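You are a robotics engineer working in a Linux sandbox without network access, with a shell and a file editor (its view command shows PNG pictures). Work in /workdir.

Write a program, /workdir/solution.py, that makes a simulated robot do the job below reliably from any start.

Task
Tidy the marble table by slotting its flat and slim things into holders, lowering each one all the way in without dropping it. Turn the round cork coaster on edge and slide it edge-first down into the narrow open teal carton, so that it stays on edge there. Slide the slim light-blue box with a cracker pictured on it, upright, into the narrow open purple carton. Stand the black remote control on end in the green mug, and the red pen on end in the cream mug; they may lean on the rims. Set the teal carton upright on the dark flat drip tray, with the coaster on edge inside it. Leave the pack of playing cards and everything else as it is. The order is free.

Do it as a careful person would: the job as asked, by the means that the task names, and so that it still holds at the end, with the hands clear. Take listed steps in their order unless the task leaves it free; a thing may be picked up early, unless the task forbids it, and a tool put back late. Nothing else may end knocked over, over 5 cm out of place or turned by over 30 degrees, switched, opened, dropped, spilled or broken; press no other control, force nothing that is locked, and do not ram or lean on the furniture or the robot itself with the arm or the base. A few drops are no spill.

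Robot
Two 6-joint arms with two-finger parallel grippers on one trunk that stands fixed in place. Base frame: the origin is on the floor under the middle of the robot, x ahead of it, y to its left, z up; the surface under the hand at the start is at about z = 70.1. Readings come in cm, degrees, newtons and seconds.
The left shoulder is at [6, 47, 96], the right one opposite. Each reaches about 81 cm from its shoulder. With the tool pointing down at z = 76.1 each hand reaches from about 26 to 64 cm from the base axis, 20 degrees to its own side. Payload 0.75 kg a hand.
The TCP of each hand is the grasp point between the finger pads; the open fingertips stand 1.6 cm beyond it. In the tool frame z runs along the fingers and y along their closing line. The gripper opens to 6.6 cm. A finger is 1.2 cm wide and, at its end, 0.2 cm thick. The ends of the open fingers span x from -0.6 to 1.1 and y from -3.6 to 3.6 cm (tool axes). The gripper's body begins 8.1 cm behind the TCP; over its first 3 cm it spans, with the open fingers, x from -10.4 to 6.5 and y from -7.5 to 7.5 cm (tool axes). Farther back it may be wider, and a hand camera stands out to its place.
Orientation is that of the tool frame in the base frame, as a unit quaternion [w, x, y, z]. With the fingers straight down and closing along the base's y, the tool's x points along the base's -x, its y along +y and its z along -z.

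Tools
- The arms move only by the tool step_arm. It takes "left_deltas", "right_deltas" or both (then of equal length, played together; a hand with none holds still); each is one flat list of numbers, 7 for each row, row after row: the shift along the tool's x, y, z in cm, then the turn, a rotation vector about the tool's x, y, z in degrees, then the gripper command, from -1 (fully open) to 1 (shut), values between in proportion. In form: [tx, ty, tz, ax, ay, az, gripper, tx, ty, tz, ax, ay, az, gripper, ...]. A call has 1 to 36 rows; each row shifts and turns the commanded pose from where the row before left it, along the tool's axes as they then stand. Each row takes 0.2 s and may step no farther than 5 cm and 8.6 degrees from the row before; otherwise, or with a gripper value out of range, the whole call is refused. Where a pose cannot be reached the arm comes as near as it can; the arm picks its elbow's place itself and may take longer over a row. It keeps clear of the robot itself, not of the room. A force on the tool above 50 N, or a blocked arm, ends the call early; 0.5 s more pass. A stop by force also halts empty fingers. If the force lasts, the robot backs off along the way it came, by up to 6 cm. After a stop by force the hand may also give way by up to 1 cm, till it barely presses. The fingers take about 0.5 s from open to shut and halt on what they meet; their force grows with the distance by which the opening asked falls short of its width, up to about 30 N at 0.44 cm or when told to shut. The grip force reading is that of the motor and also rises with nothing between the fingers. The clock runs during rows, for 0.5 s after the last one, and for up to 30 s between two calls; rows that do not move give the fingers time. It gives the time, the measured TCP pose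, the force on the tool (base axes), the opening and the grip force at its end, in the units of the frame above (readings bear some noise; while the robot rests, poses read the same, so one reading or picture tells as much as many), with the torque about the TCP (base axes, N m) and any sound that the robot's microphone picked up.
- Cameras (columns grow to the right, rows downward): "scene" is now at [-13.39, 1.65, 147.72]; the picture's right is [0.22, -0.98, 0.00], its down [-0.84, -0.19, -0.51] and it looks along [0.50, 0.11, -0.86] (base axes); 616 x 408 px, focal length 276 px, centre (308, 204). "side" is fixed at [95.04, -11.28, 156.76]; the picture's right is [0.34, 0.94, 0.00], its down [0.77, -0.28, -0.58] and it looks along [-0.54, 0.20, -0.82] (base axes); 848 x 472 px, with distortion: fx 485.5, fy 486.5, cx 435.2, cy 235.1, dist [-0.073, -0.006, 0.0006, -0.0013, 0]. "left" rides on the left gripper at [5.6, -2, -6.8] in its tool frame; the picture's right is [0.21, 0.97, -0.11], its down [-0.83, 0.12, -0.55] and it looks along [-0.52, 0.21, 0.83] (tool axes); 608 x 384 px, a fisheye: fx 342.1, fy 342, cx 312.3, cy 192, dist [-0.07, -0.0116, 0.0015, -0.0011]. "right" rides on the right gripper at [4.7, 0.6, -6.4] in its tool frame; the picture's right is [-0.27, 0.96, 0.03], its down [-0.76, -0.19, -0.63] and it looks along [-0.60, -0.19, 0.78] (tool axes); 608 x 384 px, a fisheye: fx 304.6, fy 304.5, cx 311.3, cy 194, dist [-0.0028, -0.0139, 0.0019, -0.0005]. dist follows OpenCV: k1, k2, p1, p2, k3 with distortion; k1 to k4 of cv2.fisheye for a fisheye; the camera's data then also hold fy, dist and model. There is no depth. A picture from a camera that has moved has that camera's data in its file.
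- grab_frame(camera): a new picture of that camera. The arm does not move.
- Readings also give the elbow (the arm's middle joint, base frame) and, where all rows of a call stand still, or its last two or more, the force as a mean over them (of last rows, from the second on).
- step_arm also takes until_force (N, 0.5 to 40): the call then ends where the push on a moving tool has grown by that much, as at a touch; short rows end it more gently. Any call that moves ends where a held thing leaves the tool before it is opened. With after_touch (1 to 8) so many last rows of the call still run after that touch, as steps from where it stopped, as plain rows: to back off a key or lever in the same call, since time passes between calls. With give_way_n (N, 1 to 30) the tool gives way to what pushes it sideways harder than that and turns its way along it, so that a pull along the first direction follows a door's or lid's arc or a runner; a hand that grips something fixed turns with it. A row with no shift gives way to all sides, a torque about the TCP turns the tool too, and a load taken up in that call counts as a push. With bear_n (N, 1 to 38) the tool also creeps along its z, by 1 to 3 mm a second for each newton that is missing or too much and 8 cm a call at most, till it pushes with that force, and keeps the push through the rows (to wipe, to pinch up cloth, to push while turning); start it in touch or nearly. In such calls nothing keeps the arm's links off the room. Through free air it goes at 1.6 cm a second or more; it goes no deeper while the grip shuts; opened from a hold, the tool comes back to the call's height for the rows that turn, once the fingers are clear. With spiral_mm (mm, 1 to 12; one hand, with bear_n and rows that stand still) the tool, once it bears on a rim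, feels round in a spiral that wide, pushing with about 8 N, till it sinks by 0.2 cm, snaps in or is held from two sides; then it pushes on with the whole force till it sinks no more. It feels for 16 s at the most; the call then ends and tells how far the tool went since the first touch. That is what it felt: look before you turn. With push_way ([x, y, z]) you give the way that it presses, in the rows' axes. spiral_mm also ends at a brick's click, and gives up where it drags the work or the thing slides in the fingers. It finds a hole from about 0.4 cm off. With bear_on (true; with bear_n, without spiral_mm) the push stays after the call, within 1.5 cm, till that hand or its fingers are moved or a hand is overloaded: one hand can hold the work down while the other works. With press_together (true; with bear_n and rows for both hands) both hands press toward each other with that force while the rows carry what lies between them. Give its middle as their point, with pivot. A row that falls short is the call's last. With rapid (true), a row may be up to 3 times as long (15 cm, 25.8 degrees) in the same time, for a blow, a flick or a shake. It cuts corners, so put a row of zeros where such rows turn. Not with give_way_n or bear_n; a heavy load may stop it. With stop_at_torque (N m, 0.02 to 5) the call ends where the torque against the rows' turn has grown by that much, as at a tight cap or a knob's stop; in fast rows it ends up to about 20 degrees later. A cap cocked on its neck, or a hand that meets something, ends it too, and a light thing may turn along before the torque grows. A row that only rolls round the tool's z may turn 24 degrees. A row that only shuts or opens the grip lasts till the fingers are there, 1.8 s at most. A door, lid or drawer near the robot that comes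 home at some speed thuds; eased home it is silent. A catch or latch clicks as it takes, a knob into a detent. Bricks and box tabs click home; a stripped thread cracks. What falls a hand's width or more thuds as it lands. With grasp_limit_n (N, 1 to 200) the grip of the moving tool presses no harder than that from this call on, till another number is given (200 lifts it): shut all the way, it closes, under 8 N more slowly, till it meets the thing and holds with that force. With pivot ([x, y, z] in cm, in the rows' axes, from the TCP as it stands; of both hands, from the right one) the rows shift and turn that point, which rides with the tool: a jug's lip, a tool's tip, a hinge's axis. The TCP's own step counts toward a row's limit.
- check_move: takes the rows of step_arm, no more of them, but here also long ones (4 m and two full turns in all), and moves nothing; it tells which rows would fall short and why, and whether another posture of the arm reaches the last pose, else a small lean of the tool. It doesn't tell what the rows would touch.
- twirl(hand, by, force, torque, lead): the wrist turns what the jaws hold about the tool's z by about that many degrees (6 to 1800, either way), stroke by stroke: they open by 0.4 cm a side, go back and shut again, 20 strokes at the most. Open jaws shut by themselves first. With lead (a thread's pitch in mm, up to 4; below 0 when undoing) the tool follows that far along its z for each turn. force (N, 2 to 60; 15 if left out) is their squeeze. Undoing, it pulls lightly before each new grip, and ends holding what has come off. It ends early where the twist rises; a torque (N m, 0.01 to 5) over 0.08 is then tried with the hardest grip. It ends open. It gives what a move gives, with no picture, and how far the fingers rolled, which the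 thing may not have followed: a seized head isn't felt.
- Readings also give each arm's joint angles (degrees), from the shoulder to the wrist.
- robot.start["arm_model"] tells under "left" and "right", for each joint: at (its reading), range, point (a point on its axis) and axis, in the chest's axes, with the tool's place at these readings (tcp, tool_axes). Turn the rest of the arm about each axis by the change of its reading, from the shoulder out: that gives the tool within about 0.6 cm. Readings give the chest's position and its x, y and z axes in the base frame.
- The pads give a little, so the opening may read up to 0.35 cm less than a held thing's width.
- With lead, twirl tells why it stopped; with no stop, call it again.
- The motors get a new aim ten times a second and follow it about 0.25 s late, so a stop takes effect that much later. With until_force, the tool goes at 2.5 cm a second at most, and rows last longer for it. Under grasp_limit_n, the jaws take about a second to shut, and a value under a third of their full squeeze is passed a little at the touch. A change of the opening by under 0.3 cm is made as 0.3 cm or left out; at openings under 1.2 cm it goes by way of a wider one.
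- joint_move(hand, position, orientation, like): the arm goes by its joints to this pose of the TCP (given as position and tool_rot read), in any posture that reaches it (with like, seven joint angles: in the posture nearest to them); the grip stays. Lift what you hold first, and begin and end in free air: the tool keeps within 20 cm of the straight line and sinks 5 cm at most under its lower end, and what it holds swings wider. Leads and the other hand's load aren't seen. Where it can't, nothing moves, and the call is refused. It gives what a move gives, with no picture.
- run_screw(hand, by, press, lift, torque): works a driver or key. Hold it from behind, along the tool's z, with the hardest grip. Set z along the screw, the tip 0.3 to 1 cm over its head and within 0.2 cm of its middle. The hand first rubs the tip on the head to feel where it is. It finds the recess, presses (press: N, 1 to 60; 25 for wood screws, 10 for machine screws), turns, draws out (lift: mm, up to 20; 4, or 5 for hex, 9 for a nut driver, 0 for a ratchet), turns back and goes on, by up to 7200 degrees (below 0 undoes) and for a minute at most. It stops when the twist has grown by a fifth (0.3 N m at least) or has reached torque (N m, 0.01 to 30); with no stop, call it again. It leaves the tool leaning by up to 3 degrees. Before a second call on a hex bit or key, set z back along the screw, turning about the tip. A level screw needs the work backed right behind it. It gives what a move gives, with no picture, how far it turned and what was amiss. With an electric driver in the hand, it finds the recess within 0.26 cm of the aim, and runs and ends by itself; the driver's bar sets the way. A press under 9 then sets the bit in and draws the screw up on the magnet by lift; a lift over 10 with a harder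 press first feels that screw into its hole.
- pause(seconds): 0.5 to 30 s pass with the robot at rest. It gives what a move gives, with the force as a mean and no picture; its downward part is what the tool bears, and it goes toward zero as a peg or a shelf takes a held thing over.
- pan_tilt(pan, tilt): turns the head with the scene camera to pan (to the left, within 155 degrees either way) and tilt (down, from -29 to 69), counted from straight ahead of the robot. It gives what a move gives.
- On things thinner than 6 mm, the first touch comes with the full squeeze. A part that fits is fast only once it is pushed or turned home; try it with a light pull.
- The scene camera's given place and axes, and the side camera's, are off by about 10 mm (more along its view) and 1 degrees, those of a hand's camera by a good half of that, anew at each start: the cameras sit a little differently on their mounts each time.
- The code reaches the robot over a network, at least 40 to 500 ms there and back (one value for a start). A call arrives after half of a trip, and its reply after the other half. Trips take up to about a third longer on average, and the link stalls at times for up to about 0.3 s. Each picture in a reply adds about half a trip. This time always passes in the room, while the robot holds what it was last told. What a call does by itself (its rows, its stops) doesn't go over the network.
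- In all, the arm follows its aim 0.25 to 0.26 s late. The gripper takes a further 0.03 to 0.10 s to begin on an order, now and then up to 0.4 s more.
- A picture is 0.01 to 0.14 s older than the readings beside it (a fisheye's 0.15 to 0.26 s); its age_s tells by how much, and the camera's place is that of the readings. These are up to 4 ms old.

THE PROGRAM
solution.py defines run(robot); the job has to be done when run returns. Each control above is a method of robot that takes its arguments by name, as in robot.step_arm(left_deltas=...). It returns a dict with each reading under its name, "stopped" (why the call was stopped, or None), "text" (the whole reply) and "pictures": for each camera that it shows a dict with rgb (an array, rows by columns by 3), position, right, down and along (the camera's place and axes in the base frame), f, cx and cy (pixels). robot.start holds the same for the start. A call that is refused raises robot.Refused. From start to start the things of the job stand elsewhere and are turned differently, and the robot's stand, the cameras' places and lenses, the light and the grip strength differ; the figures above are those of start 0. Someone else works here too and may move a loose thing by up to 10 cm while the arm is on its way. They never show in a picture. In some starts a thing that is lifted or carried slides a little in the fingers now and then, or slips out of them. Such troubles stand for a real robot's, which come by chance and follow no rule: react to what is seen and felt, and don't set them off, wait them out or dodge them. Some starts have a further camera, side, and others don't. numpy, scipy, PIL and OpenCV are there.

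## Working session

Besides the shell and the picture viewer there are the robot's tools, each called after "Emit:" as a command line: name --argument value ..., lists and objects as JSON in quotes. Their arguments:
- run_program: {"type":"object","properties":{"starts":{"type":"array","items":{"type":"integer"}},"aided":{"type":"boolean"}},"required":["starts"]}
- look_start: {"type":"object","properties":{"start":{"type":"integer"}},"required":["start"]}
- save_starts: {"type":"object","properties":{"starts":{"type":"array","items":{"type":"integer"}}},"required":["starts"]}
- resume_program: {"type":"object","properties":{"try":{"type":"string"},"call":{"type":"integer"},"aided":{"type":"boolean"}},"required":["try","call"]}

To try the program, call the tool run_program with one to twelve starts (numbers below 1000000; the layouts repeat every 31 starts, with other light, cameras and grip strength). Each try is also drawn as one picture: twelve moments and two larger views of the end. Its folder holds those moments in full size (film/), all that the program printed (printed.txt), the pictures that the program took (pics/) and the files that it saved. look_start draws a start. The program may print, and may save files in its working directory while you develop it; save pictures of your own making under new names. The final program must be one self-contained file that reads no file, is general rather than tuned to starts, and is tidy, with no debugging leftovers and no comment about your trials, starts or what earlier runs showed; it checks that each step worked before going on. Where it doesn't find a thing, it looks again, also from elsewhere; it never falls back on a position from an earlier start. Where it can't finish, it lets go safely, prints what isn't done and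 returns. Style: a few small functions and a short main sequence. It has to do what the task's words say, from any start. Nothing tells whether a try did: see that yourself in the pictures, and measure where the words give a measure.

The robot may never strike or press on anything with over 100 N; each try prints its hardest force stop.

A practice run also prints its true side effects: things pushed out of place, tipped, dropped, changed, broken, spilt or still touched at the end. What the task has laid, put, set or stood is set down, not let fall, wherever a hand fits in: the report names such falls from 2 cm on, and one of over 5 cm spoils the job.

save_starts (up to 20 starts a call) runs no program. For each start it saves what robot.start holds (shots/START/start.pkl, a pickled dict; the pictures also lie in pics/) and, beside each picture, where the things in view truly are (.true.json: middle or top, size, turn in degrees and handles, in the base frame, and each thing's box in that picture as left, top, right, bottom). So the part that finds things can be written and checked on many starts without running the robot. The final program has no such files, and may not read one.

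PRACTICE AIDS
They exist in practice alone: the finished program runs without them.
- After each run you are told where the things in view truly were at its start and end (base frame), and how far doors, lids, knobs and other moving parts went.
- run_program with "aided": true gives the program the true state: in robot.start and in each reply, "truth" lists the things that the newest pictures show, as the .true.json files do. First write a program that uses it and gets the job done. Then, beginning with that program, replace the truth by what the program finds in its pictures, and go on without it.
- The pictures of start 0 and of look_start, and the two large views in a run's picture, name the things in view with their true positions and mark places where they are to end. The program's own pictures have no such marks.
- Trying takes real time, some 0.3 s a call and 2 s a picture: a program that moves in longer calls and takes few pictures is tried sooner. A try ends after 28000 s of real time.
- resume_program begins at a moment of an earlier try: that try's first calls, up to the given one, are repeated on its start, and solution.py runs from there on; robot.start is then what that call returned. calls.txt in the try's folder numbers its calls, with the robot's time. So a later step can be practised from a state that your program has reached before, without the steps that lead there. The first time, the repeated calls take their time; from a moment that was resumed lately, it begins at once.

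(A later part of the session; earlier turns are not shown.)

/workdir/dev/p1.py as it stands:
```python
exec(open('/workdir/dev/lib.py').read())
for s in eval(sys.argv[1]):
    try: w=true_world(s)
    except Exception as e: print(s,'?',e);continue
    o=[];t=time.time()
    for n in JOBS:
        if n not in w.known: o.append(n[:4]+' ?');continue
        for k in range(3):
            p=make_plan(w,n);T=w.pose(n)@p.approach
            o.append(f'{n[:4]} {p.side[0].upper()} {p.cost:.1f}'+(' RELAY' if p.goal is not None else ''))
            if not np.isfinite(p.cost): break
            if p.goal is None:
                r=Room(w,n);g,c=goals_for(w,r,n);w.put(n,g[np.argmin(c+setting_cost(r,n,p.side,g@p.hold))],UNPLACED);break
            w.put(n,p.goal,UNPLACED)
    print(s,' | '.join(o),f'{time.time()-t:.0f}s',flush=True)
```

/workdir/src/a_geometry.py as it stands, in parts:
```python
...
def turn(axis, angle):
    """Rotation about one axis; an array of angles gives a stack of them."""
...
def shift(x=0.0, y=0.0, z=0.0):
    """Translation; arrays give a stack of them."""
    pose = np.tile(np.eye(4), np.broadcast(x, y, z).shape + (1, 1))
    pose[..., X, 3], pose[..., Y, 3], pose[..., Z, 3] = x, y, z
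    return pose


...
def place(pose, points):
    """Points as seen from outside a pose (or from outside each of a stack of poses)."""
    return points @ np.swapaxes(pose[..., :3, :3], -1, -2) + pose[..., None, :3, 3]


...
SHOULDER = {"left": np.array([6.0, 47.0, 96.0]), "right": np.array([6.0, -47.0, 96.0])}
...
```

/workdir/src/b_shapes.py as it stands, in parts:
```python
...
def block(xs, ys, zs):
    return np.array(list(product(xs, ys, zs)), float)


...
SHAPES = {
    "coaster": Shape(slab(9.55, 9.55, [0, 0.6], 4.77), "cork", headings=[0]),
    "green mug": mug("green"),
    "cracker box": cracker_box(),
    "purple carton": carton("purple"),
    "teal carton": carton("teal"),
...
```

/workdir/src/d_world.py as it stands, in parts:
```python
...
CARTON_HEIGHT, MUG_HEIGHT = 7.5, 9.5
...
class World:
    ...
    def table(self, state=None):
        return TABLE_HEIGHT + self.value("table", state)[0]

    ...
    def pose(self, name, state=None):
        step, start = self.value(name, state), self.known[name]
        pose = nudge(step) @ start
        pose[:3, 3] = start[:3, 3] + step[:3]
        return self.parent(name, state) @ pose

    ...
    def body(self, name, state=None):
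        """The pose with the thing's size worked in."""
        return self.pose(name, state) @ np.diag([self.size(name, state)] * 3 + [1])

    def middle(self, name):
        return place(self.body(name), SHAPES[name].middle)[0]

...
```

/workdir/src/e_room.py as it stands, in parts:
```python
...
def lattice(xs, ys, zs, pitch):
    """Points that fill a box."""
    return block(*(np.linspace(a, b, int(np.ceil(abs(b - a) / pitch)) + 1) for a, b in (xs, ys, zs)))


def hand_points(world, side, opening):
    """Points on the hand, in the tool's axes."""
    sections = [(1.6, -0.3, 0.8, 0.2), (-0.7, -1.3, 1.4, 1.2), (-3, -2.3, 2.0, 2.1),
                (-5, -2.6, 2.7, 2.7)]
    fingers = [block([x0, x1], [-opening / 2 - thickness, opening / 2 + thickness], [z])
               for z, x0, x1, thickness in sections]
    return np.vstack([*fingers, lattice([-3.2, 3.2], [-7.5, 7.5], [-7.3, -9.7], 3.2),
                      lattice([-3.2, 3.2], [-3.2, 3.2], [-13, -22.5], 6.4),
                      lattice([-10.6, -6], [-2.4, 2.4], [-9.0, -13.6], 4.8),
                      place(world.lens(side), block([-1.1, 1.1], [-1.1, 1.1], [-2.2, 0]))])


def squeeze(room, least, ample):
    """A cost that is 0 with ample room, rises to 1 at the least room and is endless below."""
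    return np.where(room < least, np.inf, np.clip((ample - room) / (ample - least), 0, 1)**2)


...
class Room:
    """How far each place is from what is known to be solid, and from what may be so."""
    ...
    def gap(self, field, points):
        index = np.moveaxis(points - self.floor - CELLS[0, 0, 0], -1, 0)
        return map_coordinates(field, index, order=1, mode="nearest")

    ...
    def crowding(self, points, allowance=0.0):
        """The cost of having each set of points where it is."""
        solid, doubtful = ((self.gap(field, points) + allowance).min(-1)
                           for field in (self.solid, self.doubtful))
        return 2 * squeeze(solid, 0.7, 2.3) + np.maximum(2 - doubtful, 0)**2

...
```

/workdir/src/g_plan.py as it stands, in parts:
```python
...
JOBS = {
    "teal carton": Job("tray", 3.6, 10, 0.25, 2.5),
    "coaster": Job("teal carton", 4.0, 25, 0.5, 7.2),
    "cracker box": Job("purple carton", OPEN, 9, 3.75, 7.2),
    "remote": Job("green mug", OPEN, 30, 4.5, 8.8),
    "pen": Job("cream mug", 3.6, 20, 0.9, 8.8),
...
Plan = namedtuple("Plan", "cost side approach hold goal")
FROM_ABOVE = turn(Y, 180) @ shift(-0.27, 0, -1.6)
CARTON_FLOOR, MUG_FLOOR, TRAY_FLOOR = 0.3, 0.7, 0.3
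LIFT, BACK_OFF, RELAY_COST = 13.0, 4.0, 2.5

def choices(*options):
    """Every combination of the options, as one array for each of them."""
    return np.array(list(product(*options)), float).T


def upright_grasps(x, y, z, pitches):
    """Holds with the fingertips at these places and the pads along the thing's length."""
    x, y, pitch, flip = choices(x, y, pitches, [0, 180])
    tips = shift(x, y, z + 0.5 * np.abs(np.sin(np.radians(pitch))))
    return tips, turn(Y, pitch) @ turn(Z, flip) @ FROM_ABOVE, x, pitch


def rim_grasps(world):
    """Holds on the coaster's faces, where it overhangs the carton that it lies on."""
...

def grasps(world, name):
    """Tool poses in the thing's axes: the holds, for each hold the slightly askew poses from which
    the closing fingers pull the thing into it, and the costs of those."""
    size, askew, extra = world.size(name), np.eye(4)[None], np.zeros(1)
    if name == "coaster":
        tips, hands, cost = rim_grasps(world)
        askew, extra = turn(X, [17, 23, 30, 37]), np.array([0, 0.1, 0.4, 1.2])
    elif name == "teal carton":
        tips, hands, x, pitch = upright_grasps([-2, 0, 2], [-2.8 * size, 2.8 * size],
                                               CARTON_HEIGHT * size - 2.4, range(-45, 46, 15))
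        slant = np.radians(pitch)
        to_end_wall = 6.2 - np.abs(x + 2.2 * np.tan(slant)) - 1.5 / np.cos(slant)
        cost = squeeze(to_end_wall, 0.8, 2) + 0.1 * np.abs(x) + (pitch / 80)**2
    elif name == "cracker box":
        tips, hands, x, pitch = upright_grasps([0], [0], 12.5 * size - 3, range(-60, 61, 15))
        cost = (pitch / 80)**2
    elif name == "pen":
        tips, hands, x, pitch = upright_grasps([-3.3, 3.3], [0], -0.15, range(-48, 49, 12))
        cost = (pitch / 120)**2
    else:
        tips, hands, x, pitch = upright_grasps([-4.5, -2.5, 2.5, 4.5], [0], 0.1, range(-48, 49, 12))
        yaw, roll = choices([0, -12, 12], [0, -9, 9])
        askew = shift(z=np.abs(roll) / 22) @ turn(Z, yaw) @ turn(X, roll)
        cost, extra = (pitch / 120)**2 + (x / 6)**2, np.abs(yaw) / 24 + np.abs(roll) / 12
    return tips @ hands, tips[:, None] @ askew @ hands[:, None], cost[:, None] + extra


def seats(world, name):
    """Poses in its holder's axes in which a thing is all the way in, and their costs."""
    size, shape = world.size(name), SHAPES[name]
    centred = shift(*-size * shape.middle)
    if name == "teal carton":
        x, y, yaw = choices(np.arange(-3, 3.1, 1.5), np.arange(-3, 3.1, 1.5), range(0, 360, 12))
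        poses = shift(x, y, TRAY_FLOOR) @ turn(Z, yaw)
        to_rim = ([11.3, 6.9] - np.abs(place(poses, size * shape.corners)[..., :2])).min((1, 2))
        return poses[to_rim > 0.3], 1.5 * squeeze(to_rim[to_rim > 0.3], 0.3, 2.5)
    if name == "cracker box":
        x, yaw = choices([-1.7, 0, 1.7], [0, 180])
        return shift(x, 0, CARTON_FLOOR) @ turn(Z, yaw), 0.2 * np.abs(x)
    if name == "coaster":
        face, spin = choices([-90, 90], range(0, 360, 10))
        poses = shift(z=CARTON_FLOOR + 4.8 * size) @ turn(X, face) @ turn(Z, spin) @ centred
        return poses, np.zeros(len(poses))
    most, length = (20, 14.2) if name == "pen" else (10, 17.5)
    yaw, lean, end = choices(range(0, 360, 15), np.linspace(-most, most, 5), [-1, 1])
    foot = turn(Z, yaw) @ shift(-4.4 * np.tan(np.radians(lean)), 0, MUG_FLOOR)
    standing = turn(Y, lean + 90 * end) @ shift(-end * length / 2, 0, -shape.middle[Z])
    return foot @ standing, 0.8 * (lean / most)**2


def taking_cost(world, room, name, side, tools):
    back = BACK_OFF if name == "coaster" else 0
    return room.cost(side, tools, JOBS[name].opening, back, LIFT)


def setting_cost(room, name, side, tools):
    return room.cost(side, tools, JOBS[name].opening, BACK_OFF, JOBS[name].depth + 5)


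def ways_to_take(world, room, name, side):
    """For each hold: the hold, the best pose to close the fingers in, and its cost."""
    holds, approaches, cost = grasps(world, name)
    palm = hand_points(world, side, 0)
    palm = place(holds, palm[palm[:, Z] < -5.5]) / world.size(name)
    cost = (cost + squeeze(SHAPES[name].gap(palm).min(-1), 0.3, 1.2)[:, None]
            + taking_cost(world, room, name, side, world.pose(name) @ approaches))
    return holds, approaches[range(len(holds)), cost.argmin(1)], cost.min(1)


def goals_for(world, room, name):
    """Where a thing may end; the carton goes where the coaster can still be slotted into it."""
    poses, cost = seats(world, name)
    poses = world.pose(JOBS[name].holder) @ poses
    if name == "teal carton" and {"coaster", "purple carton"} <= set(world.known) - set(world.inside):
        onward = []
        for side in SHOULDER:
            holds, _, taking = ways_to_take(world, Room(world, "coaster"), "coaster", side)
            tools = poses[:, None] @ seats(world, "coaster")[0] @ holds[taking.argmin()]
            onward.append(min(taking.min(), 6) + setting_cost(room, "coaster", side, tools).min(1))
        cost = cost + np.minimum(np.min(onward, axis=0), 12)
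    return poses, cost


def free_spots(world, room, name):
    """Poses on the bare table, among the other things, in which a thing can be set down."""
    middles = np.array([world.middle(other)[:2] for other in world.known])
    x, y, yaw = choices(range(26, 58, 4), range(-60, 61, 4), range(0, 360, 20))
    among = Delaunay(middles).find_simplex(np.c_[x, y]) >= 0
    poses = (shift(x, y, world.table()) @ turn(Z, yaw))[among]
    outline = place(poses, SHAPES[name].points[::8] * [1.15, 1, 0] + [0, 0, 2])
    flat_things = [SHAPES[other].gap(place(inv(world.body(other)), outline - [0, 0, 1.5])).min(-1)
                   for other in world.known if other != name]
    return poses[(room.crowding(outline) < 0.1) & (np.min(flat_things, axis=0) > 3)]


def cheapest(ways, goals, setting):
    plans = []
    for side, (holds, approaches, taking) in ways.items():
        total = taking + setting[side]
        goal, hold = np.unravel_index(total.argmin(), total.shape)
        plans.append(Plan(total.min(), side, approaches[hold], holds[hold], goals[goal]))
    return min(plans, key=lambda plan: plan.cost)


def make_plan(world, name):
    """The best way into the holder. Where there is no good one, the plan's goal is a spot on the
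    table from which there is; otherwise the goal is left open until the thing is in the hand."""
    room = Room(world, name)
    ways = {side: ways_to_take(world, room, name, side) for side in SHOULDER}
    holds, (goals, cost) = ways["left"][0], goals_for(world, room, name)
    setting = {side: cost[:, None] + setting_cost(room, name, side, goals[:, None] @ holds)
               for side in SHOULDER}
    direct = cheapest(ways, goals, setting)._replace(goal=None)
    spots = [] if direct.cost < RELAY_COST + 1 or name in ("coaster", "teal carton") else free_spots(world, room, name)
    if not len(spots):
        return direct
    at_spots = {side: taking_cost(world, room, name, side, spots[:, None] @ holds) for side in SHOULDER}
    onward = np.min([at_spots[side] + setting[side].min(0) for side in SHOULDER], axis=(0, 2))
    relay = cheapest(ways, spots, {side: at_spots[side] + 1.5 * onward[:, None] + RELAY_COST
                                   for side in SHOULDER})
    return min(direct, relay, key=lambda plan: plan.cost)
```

```bash
cd /workdir && cat dev/x1.py dev/xlib.py; grep -l "coaster" dev/e*.py; cat runs/005_start0/printed.txt | cut -c1-200 | head -60
```

```text
def run(robot):
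    rng=np.random.default_rng(int(robot.start['left_position'][0]*100))
    A={'left':X(robot,'left'),'right':X(robot,'right')};D=[]
    y0=find(robot.start,'berry tea box')[0]['centre'][1]
    for h,o,sg in (('left','right',1),('right','left',-1)):
        a=A[h];jgo(A[o],[30,-sg*55,105],tool(0,0))
        n=0
        while n<14:
            p=np.array([rng.uniform(28,55),y0+rng.uniform(-35,5)-(15 if sg<0 else 0),rng.uniform(93,101)])
            T=tool(rng.uniform(-180,180),rng.uniform(0,65),rng.uniform(-180,180))
            S=ik(h,p,T)
            if not S:continue
            q=S[0];c=p+T@[5,0,-6.5];d=T@[-.3,0,.95]
            hit=c+d*(73-c[2])/d[2]
            if not(abs(q[3])<160 and 15<q[4]<115 and abs(q[5])<160 and q[1]<62 and q[2]>40 and d[2]<-.4 and 36<hit[0]<52 and -40<hit[1]-y0<3): continue
            q0=joints(a.last,h)
            if min(fk(h,q0+(q-q0)*t)[0][2] for t in np.linspace(0,1,15))<90: continue
            n+=1
            for k in range(4):
                if k: q=q+rng.uniform(-1,1,6)*[2,2,2,4,4,4]*(1 if k<3 else .4)
                jgo(a,*fk(h,q));D.append((h,q,a.last))
                if k<2:a.snap()
    a.snap('scene');save();pickle.dump(D,open('joints.pkl','wb'))
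X.show=lambda s:None
import numpy as np, pickle, time, cv2
from scipy.spatial.transform import Rotation as Rot
np.set_printoptions(precision=2,suppress=True,linewidth=200)
def rot(ax,a): return Rot.from_euler(ax,a,degrees=True).as_matrix()
def quat(q): return Rot.from_quat([q[1],q[2],q[3],q[0]]).as_matrix()
def tool(az,tilt,roll=0):
    "az: heading, tilt: from straight down toward heading"
    return rot('z',az)@rot('y',180-tilt)@rot('z',roll)
LOG=[]
class X:
    def __init__(s,robot,h):
        s.r=robot;s.h=h;s.last=robot.start;s.p=np.array(s.last[h+'_position']);s.R=quat(s.last[h+'_tool_rot']);s.g=-1
    def rows(s,p,R,v=3.,w=7.):
        d=np.asarray(p,float)-s.p; rv=Rot.from_matrix(s.R.T@R).as_rotvec(degrees=True)
        n=max(1,int(np.ceil(max(np.linalg.norm(d)/v,np.linalg.norm(rv)/w)))); out=[]
        for i in range(n):
            Ri=s.R@Rot.from_rotvec(rv*i/n,degrees=True).as_matrix()
            out+=[list(Ri.T@d/n)+list(rv/n)+[s.g]]
        s.p=np.array(p,float);s.R=R
        return out
    def go(s,p=None,R=None,v=3.,w=7.,sync=False,still=0,**kw):
        if p is None:p=s.p
        if R is None:R=s.R
        if sync: s.p=np.array(s.last[s.h+'_position']);s.R=quat(s.last[s.h+'_tool_rot'])
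        rows=s.rows(p,R,v,w)+[[0]*6+[s.g]]*still
        for i in range(0,len(rows),36):
            s.last=s.r.step_arm(**{s.h+'_deltas':[float(x) for r in rows[i:i+36] for x in r]},**kw)
        s.show();return s.last
    def show(s):
        l=s.last;h=s.h
        print(h[0],'t',l['time_s'],'cmd',s.p,'err',np.array(l[h+'_position'])-s.p,Rot.from_matrix(quat(l[h+'_tool_rot'])@s.R.T).as_rotvec(degrees=True).round(1),'F',l[h+'_force'],'w',l[h+'_width'],l[h+'_grip_force'],l['stopped'] or '')
    def snap(s,*cams):
        for c in cams or [s.h]:
            r=s.r.grab_frame(camera=c); LOG.append((c,r,s.last))
        return r
def save(): pickle.dump(LOG,open('log.pkl','wb'))
def find(r,name): return [t for t in r['truth'] if t['name']==name]
SH={'left':np.array([6.,47,96]),'right':np.array([6.,-47,96])}
def joints(l,h):
    q=np.array(l[h+'_joint angles'])[[0,1,3,4,5,6]]
    return q*([-1,1,1,-1,1,-1] if h=='left' else 1)
def fk(h,q):
    A=rot('z',q[0]);e=SH[h]+A@rot('y',q[1]+11.31)[:,2]*30.594;B=A@rot('y',q[1]+q[2]);w=e+B[:,2]*30
    R=B@rot('z',q[3])@rot('y',q[4])@rot('z',q[5]);return w+R[:,2]*20,R
def ik(h,p,R):
    w=np.asarray(p)-20*R[:,2]-SH[h];r=np.hypot(*w[:2]);d=np.linalg.norm(w)
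    if d>60.5:return []
    q0=np.degrees(np.arctan2(w[1],w[0]));b=np.degrees(np.arctan2(r,w[2]))
    a1=np.degrees(np.arccos((30.594**2+d*d-900)/(2*30.594*d)));a2=np.degrees(np.arccos((900+d*d-30.594**2)/(60*d)))
    q1=b-a1-11.31;q2=b+a2-q1
    e=Rot.from_matrix((rot('z',q0)@rot('y',q1+q2)).T@R).as_euler('ZYZ',degrees=True)
    wrap=lambda a:(a+180)%360-180
    return [np.array([q0,q1,q2,*e]),np.array([q0,q1,q2,wrap(e[0]+180),-e[1],wrap(e[2]+180)])]
def jgo(s,p,R,br=0,step=6):
    q0=min(ik(s.h,s.p,s.R),key=lambda q:np.abs(q-joints(s.last,s.h)).sum());q1=ik(s.h,p,R)[br]
    n=int(np.abs(q1-q0).sum()/step/1.3)+1;rows=[]
    for i in range(1,n+1): rows+=s.rows(*fk(s.h,q0+(q1-q0)*i/n),4.9,8.5)
    for i in range(0,len(rows),36):
        s.last=s.r.step_arm(**{s.h+'_deltas':[float(x) for r in rows[i:i+36] for x in r]})
    s.show()
def tr(s,*names):
    r=s.snap(s.h,'side')
    for n in names:
        for t in find(r,n): print('     ',n,t['centre'],t['yaw'],t['tilt'],t['foot_top_z'],'in tool',quat(s.last[s.h+'_tool_rot']).T@(np.array(t['centre'])-s.last[s.h+'_position']))
def W(w): return 1-w/3.3
r t 2.0 cmd [ 35. -25. 100.] err [ 0.1   0.27 -0.44] [-0.3  0.9 -0.2] F [12.8, 11.1, 4.3] w 6.59 0.1 
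l t 4.5 cmd [39.39 11.04 84.6 ] err [-0.03  0.54  0.15] [0.5 0.3 0.3] F [-8.8, 12.7, 3.4] w 4.0 0.0 
l t 6.4 cmd [39.39 11.04 76.6 ] err [ 0.41 -0.12  0.62] [-0.2 -0.5  0.2] F [1.0, -2.2, 5.1] w 4.0 0.1 
      peppermint tea box [39.2, 8.2, 73.8] 166.0 0 [70.1, 77.4] in tool [ 1.41 -2.78  3.12]
l t 10.9 cmd [39.39 11.04 76.6 ] err [ 0.42 -0.17  0.47] [-0.2 -0.8  0.1] F [2.6, -4.5, 3.6] w 0.25 10.0 
      peppermint tea box [39.1, 7.4, 73.9] 166.0 1 [70.1, 77.6] in tool [ 1.25 -3.54  2.92]
l t 13.3 cmd [39.39 11.04 84.6 ] err [-0.27  0.77 -1.81] [1.9 1.  0.1] F [-1.3, 3.5, -11.1] w 0.25 9.7 
      peppermint tea box [38.5, 8.4, 79.5] 166.0 1 [75.7, 83.3] in tool [ 1.08 -3.55  3.01]
l t 16.8 cmd [68.13 24.33 83.4 ] err [-0.25  0.07 -0.17] [0.3 0.4 0.3] F [-33.0, 9.8, -0.3] w 0.25 10.0 
l t 18.7 cmd [68.13 24.33 77.4 ] err [ 0.07 -0.09  0.28] [0.2 0.2 0.1] F [0.5, -0.1, 4.6] w 0.25 10.1 
      peppermint tea box [66.7, 21.9, 74.3] 137.0 1 [70.6, 78.0] in tool [ 0.88 -2.72  3.32]
l t 21.4 cmd [68.13 24.33 77.4 ] err [ 0.07 -0.11  0.18] [0.2 0.3 0.1] F [-13.1, 2.8, -0.1] w 2.45 0.0 
l t 22.9 cmd [68.13 24.33 85.4 ] err [-0.5   0.01 -3.02] [ 0.5  2.6 -0.2] F [3.4, -1.7, -8.0] w 2.45 0.0 
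      peppermint tea box [66.7, 21.9, 74.1] 137.0 0 [70.4, 77.7] in tool [ 2.25 -2.16  8.1 ]
  q [  35.   16.  122.   74.   36. -114.]
r t 32.8 cmd [ 34.15 -13.    86.9 ] err [0.01 0.32 1.  ] [ 1.1 -0.8  0.3] F [2.7, 2.9, 6.2] w 6.59 0.0 
r t 34.5 cmd [ 34.15 -13.    74.9 ] err [-0.11  0.06  0.65] [ 0.3 -0.3 -0.1] F [-9.0, -6.0, 8.5] w 6.59 0.0 
r t 35.8 cmd [ 34.15 -13.    71.9 ] err [0.01 0.12 0.59] [ 0.3 -0.2 -0.4] F [-8.4, -6.1, 9.2] w 6.59 0.0 
      remote control [34.2, -9.4, 71.0] -1.0 0 [70.1, 71.8] in tool [-1.39  0.05  3.52]
r t 38.0 cmd [ 34.15 -13.    71.9 ] err [0.04 0.2  0.58] [ 0.2 -0.2 -0. ] F [-6.7, -4.2, 5.7] w 4.5 30.0 
      remote control [34.3, -9.4, 71.0] 0.0 0 [70.1, 71.9] in tool [-1.35 -0.04  3.46]
r t 41.9 cmd [ 34.15 -13.    96.9 ] err [-0.34 -0.23 -1.16] [-0.7  1.3  0.1] F [-1.8, 0.2, -11.6] w 4.5 30.5 
      remote control [33.7, -10.1, 93.7] 0.0 3 [92.5, 95.0] in tool [-0.81  0.11  3.65]
r t 45.8 cmd [ 44.7 -24.4  97. ] err [-0.15 -0.06  0.18] [ 1.2  0.4 -0.4] F [-18.4, -19.1, -6.0] w 4.5 30.1 
      remote control [44.8, -26.4, 94.2] -1.0 91 [85.4, 103.0] in tool [-0.66 -0.32  3.49]
r t 47.2 cmd [ 44.6 -22.4  97. ] err [-0.04 -0.21  0.13] [ 0.8  0.4 -0.2] F [-20.8, -20.3, -5.6] w 4.5 30.2 
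      remote control [44.8, -24.5, 94.2] -1.0 91 [85.4, 102.9] in tool [-0.69 -0.3   3.41]
r t 51.5 cmd [ 44.6 -22.4  82.5] err [0.2  0.15 0.7 ] [ 0.8  0.  -0.2] F [-1.2, -1.3, 4.4] w 4.5 30.0 
      remote control [45.1, -24.3, 80.2] -1.0 91 [71.5, 89.0] in tool [-0.62 -0.34  3.58]
r t 53.8 cmd [ 44.6 -22.4  82.5] err [0.18 0.2  0.59] [ 0.9 -0.3 -0.4] F [5.8, 6.1, 3.9] w 6.59 0.1 
r t 55.1 cmd [ 44.67 -18.16  86.74] err [-0.   -0.07  0.38] [ 0.7 -0.3 -0.3] F [-21.8, -23.8, 0.8] w 6.59 0.0 
      remote control [44.8, -22.8, 78.9] -4.0 117 [70.7, 87.1] in tool [-2.47 -0.2   9.07]
r t 57.7 cmd [ 44.67 -28.16 101.74] err [ 0.23  0.36 -1.04] [ 0.   0.7 -0. ] F [19.7, 17.3, 2.5] w 6.59 0.0 
l t 60.4 cmd [ 45.  15. 100.] err [ 0.34  0.12 -1.85] [ 1.4  1.5 -0.1] F [-0.5, 0.6, -8.2] w 3.96 0.0 
  q [-55.  41.  74.  51. 107. -39.]
l t 63.9 cmd [41.65 21.75 93.38] err [ 0.28 -0.13  0.44] [-1.4 -0.4  0.4] F [3.7, -3.6, 4.4] w 3.96 0.1 
l t 65.6 cmd [41.65 21.75 78.38] err [0.09 0.12 0.48] [0.4 0.1 0. ] F [-10.6, 15.6, 7.4] w 3.96 0.0 
      coaster [43.4, 30.2, 77.7] -86.0 0 [77.4, 78.0] in tool [1.28 2.44 8.12]
l t 67.7 cmd [42.35 25.69 78.38] err [-0.19  0.18 -1.05] [1.3 0.9 0.1] F [11.4, -15.7, -11.3] w 3.96 0.1 
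      coaster [43.4, 30.2, 77.7] -86.0 0 [77.4, 78.0] in tool [0.32 2.17 3.95]
      berry tea box [43.4, 30.2, 73.8] 4.0 0 [70.1, 77.4] in tool [ 0.23 -1.39  5.55]
l t 70.3 cmd [42.35 25.69 80.88] err [ 0.03  0.14 -0.82] [ 1.3  0.3 -0.1] F [3.8, -4.5, -6.1] w 0.65 22.9 
      coaster [43.6, 29.7, 78.5] -86.0 14 [76.9, 80.1] in tool [0.17 0.21 4.34]
      berry tea box [43.4, 29.9, 73.7] 3.0 0 [70.1, 77.4] in tool [ 0.36 -4.13  6.39]
l t 73.4 cmd [42.35 25.69 98.38] err [ 0.    0.1  -1.48] [ 1.6  1.  -0.1] F [-1.8, 4.1, -8.3] w 0.47 22.4 
      coaster [43.6, 29.4, 94.9] -85.0 24 [92.2, 97.6] in tool [ 0.01 -0.28  4.3 ]
      berry tea box [43.3, 29.6, 73.8] 2.0 0 [70.1, 77.4] in tool [ -0.2  -19.54  12.93]
  q [-20.  22.  81. -12.  55.  30.]
l t 80.5 cmd [55. 25. 97.] err [-0.01 -0.06 -1.5 ] [ 0.9  1.8 -0. ] F [18.2, -6.7, 1.5] w 0.47 22.2 
      coaster [56.2, 23.6, 91.3] 148.0 90 [86.6, 96.0] in tool [-0.01 -0.04  4.57]
l t 82.7 cmd [65.5 23.3 90.8] err [-0.23 -0.2  -0.03] [ 0.   0.4 -0.1] F [-29.9, 9.8, -4.8] w 0.47 22.5 
      coaster [66.6, 21.7, 86.6] 153.0 89 [81.8, 91.4] in tool [-0.01 -0.03  4.6 ]
l t 86.0 cmd [65.5 23.3 81.3] err [ 0.21 -0.22  0.66] [-0.1 -0.2  0.1] F [7.6, -3.1, 5.5] w 0.47 22.3 
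      coaster [67.0, 21.7, 77.8] 156.0 89 [72.9, 82.6] in tool [ 0.06 -0.07  4.57]
l t 88.7 cmd [65.5 23.3 81.3] err [ 0.21 -0.23  0.62] [-0.1 -0.2  0.1] F [11.1, -3.0, 1.1] w 2.95 0.0 
l t 90.0 cmd [65.5 23.3 89.3] err [-0.39 -0.06 -2.85] [ 0.8  2.4 -0.3] F [-5.4, 0.9, -8.3] w 2.95 0.0 
      coaster [68.0, 22.8, 75.2] 54.0 107 [70.5, 79.9] in tool [ 2.17  1.97 11.25]
      peppermint tea box [66.7, 21.9, 74.1] 137.0 0 [70.4, 77.7] in tool [ 2.86  0.44 12.19]
```

```bash
cd /workdir && export OMP_NUM_THREADS=1 && python3 - <<'E'
import re
def sub(f,a,b):
    s=open(f).read();assert s.count(a)==1,(f,a,s.count(a));open(f,'w').write(s.replace(a,b))
f='src/e_room.py'
s=open(f).read();i=s.index('def hand_points');j=s.index('def squeeze')
s=s[:i]+'''def hand_points(opening):
    """Points on the fingers, their rail, the wrist, the motor and the camera, in the tool's axes."""
    sections = [(1.6, -0.3, 0.8, 0.2), (-0.7, -1.3, 1.4, 1.2), (-3, -2.3, 2.0, 2.1),
                (-5, -2.6, 2.7, 2.6)]
    fingers = [block([x0, x1], [-opening / 2 - thickness, opening / 2 + thickness], [z])
               for z, x0, x1, thickness in sections]
    return np.vstack([*fingers, lattice([-1.9, 1.9], [-7.5, 7.5], [-8.1, -10.5], 3.8),
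                      lattice([-3.2, 3.2], [-3.2, 3.2], [-8.1, -22.5], 7.2),
                      lattice([-11, -6], [-2.3, 2.3], [-9.0, -13.6], 5),
                      block([6.4], [-2.3, 2.3], [-6.6, -9.5])])


'''+s[j:]
s=s.replace('hand_points(world, side, ','hand_points(')
open(f,'w').write(s)
f='src/g_plan.py'
s=open(f).read()
i=s.index('def grasps');j=s.index('def seats')
s=s[:i]+'''def grasps(world, name):
    """Tool poses in the thing's axes: the holds, for each hold the slightly askew poses from which
    the closing fingers pull the thing into it, and the costs of those."""
    size, askew, extra = world.size(name), np.eye(4)[None], np.zeros(1)
    if name == "coaster":
        tips, hands, cost = rim_grasps(world)
        askew, extra = turn(X, [17, 23, 30, 37]), np.array([0, 0.1, 0.4, 1.2])
    elif name == "teal carton":
        tips, hands, x, pitch = upright_grasps([-2, 0, 2], [-2.8 * size, 2.8 * size],
                                               CARTON_HEIGHT * size - 2.4, range(-45, 46, 15))
        slant = np.radians(pitch)
        to_end_wall = 6.2 - np.abs(x + 2.2 * np.tan(slant)) - 1.5 / np.cos(slant)
        cost = squeeze(to_end_wall, 0.8, 2) + 0.1 * np.abs(x) + (pitch / 80)**2
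    elif name == "cracker box":
        tips, hands, x, pitch = upright_grasps([0], [0], 12.5 * size - 3, range(-60, 61, 15))
        cost = (pitch / 80)**2
    elif name == "pen":
        tips, hands, x, pitch = upright_grasps([-4.6, -3.3, 3.3, 4.6], [0], -0.15, range(-48, 49, 12))
        cost = (pitch / 120)**2 + (x / 8)**2
        askew, extra = askew_poses(name, [0, -20, 20], [0, -10, 10, -19, 19, -28, 28])
    else:
        tips, hands, x, pitch = upright_grasps([-4.5, -2.5, 2.5, 4.5], [0], 0.1, range(-48, 49, 12))
        cost = (pitch / 120)**2 + (x / 6)**2
        askew, extra = askew_poses(name, [0, -12, 12], [0, -6, 6, -11, 11])
    holds, palm = tips @ hands, hand_points(0)
    palm = place(holds, palm[palm[:, Z] < -5.5]) / size
    cost = cost + squeeze(SHAPES[name].gap(palm).min(-1), 0.3, 1.2)
    return holds, tips[:, None] @ askew @ hands[:, None], cost[:, None] + extra


def askew_poses(name, yaws, rolls):
    """Turns of the open hand that leave its lower fingertip at the same height, and their costs."""
    yaw, roll = choices(yaws, rolls)
    raised = shift(z=JOBS[name].opening / 2 * np.abs(np.sin(np.radians(roll))))
    cost = 0.5 * np.abs(yaw) / max(yaws) + 1.5 * (roll / max(rolls))**2
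    return raised @ turn(Z, yaw) @ turn(X, roll), cost


'''+s[j:]
i=s.index('def ways_to_take');j=s.index('def goals_for')
s=s[:i]+'''def ways_to_take(world, room, name, side):
    """For each hold: the hold, the best pose to close the fingers in, and its cost."""
    holds, approaches, cost = grasps(world, name)
    cost = cost + taking_cost(room, name, side, world.pose(name) @ approaches)
    return holds, approaches[range(len(holds)), cost.argmin(1)], cost.min(1)


'''+s[j:]
s=s.replace('taking_cost(world, room,','taking_cost(room,')
open(f,'w').write(s)
E
python3 dev/p1.py "[0,2,5,6,8,11,12,13,14,19,23,24]"
```

```text
Traceback (most recent call last):
  File "/workdir/dev/p1.py", line 9, in <module>
    p=make_plan(w,n);T=w.pose(n)@p.approach
  File "/workdir/src/g_plan.py", line 159, in make_plan
    ways = {side: ways_to_take(world, room, name, side) for side in SHOULDER}
                  ~~~~~~~~~~~~^^^^^^^^^^^^^^^^^^^^^^^^^
  File "/workdir/src/g_plan.py", line 116, in ways_to_take
    cost = cost + taking_cost(room, name, side, world.pose(name) @ approaches)
                  ~~~~~~~~~~~^^^^^^^^^^^^^^^^^^^^^^^^^^^^^^^^^^^^^^^^^^^^^^^^^
  File "/workdir/src/g_plan.py", line 106, in taking_cost
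    return room.cost(side, tools, JOBS[name].opening, back, LIFT)
           ~~~~~~~~~^^^^^^^^^^^^^^^^^^^^^^^^^^^^^^^^^^^^^^^^^^^^^
  File "/workdir/src/e_room.py", line 73, in cost
    points, able = hand_points(self.world, side, opening), np.flatnonzero(np.isfinite(cost))
                   ~~~~~~~~~~~^^^^^^^^^^^^^^^^^^^^^^^^^^^
TypeError: hand_points() takes 1 positional argument but 3 were given
```

```bash
cd /workdir && export OMP_NUM_THREADS=1 && sed -i 's/hand_points(self.world, side, opening)/hand_points(opening)/' src/e_room.py && python3 dev/p1.py "[0,2,5,6,8,11,12,13,14,19,23,24]"
```

```text
0 teal L 1.0 | coas L 0.4 | crac L 0.0 | remo R 0.2 | pen L 2.7 RELAY | pen R 0.2 3s
2 teal L 0.6 | coas L 0.3 | crac L 0.0 | remo R 2.5 | pen L 1.1 3s
5 teal L 0.3 | coas L 0.1 | crac L 0.0 | remo R 0.3 | pen L 0.4 3s
6 teal L 0.3 | coas L 0.1 | crac L 0.0 | remo R 0.9 | pen L 1.1 3s
8 teal L 0.4 | coas L 0.4 | crac L 0.6 | remo L inf | pen L 1.0 3s
11 teal L 0.6 | coas L 0.4 | crac L 0.0 | remo L inf | pen L 0.7 3s
12 teal L 3.1 | coas L 0.8 | crac L 0.0 | remo R 1.2 | pen R 0.9 3s
13 teal R 1.1 | coas R 0.1 | crac R 0.1 | remo R 1.4 | pen R 1.7 3s
14 teal L 0.4 | coas L 0.1 | crac L 0.0 | remo R 2.3 | pen R 0.7 3s
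19 teal L 0.7 | coas L 0.4 | crac L 0.0 | remo R 0.9 | pen R 0.9 3s
23 teal L 1.0 | coas L 0.2 | crac L 0.0 | remo R 13.1 | pen L 1.5 3s
24 teal L 1.4 | coas L 0.5 | crac L 0.0 | remo R 3.2 | pen L 1.4 3s
```

```bash
cd /workdir && export OMP_NUM_THREADS=1 && python3 - <<'E'
f='src/g_plan.py'
s=open(f).read()
i=s.index('def cheapest')
s=s[:i]+'''def cheapest(ways, goals, setting):
    plans = []
    for side, (holds, approaches, taking) in ways.items():
        total = taking + setting[side]
        goal, hold = np.unravel_index(total.argmin(), total.shape)
        plans.append(Plan(total.min(), side, approaches[hold], holds[hold], goals[goal]))
    return min(plans, key=lambda plan: plan.cost)


def relay_plan(world, room, name, ways, setting):
    """Set a thing down where either hand can take it better."""
    spots, holds = free_spots(world, room, name), ways["left"][0]
    taking = {side: taking_cost(room, name, side, spots[:, None] @ holds) for side in ways}
    onward = np.min([taking[side] + setting[side].min(0) for side in ways], axis=(0, 2))
    cost = RELAY_COST + 1.5 * onward + lying_cost(world, room, name, spots)
    return cheapest(ways, spots, {side: taking[side] + cost[:, None] for side in ways})


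def push_plan(world, room, name, setting):
    """Push a flat thing sideways with the shut fingers, to where there is room to grasp it."""
    x, way = choices([-6, -3.5, 0, 3.5, 6], [-1, 1])
    moved = way * (PUSH - 1) / (1 + (x / 4.6)**2)
    outcomes = world.pose(name) @ shift(y=moved) @ turn(Z, np.degrees(moved * x / 4.6**2))
    _, approaches, cost = grasps(world, name)
    onward = np.min([taking_cost(room, name, side, outcomes[:, None, None] @ approaches)
                     + cost + setting[side].min(0)[:, None] for side in SHOULDER], axis=(0, 2, 3))
    heading, tilt, spin = choices(range(0, 360, 30), [15, 25, 35, 45], range(0, 360, 20))
    behind = shift(x, -way * (SHAPES[name].size[Y] / 2 + 1.1), 0.6)
    starts = behind[:, None] @ turn(Z, heading) @ turn(Y, tilt) @ turn(Z, spin) @ FROM_ABOVE
    ends = shift(y=way * PUSH)[:, None] @ starts
    cost = (PUSH_COST + onward + lying_cost(world, room, name, outcomes))[:, None] + (tilt / 45)**2
    plans = []
    for side in SHOULDER:
        total = cost + np.max([room.cost(side, world.pose(name) @ tools, 0, 0, LIFT)
                               for tools in (starts, ends)], axis=0)
        best = np.unravel_index(total.argmin(), total.shape)
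        plans.append(Plan(total.min(), side, starts[best], None, ends[best]))
    return min(plans, key=lambda plan: plan.cost)


def make_plan(world, name):
    """The best next move for a thing. A plan without a goal takes it straight to its holder, one
    without a hold pushes it, and one with both sets it down on the table at the goal."""
    room = Room(world, name)
    ways = {side: ways_to_take(world, room, name, side) for side in SHOULDER}
    holds, (goals, cost) = ways["left"][0], goals_for(world, room, name)
    setting = {side: cost[:, None] + setting_cost(room, name, side, goals[:, None] @ holds)
               for side in SHOULDER}
    plans = [cheapest(ways, goals, setting)._replace(goal=None)]
    if plans[0].cost > RELAY_COST + 1 and name in ("cracker box", "remote", "pen"):
        plans.append(relay_plan(world, room, name, ways, setting))
    if plans[0].cost > PUSH_COST + 1 and name == "remote":
        plans.append(push_plan(world, room, name, setting))
    return min(plans, key=lambda plan: plan.cost)


'''
i=s.index('def free_spots');j=s.index('def cheapest')
s=s[:i]+'''def lying_cost(world, room, name, poses):
    """The cost of having a thing on the table in these poses, near to or on top of others."""
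    outline = place(poses, SHAPES[name].points[::8] * [1.15, 1, 0] + [0, 0, 2])
    gaps = [SHAPES[other].gap(place(inv(world.body(other)), outline - [0, 0, 1.5])).min(-1)
            for other in world.known if other != name]
    return room.crowding(outline) + squeeze(np.min(gaps, axis=0), 0.5, 3)


def free_spots(world, room, name):
    """The freest poses for a thing on the part of the table that the other things stand round."""
    middles = np.array([world.middle(other)[:2] for other in world.known])
    x, y, yaw = choices(range(26, 58, 4), range(-60, 61, 4), range(0, 360, 20))
    among = Delaunay(middles).find_simplex(np.c_[x, y]) >= 0
    poses = (shift(x, y, world.table()) @ turn(Z, yaw))[among]
    cost = lying_cost(world, room, name, poses)
    return poses[cost <= cost.min() + 0.1]


'''+s[j:]
s=s.replace("LIFT, BACK_OFF, RELAY_COST = 13.0, 4.0, 2.5","LIFT, BACK_OFF, PUSH = 13.0, 4.0, 4.5\nRELAY_COST, PUSH_COST = 2.5, 2.0")
open(f,'w').write(s)
f='dev/p1.py'
s=open(f).read()
s=s.replace("(' RELAY' if p.goal is not None else '')","(f' PUSH {p.approach[:3,3]} z{T[:3,2]} x{T[:3,0]}' if p.hold is None else ' RELAY' if p.goal is not None else '')")
s=s.replace("if not np.isfinite(p.cost): break","if not np.isfinite(p.cost) or p.hold is None: break")
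open(f,'w').write(s)
E
python3 dev/p1.py "[8,11,23,24]"
```

```text
8 teal L 0.4 | coas L 0.4 | crac L 0.6 | remo R 4.6 PUSH [ 3.85 -2.74  2.07] z[-0.5   0.28 -0.82] x[ 0.72 -0.4  -0.57] | pen L 1.0 3s
11 teal L 0.6 | coas L 0.4 | crac L 0.0 | remo L 6.0 PUSH [-4.31 -2.47  1.7 ] z[-0.6  -0.37 -0.71] x[ 0.42 -0.9   0.12] | pen L 0.7 3s
23 teal L 1.0 | coas L 0.2 | crac L 0.0 | remo R 5.1 PUSH [-5.77  2.31  1.83] z[-0.7   0.09 -0.71] x[ 0.25 -0.9  -0.35] | pen L 1.5 3s
24 teal L 1.4 | coas L 0.5 | crac L 0.0 | remo R 3.2 | pen L 1.4 3s
```

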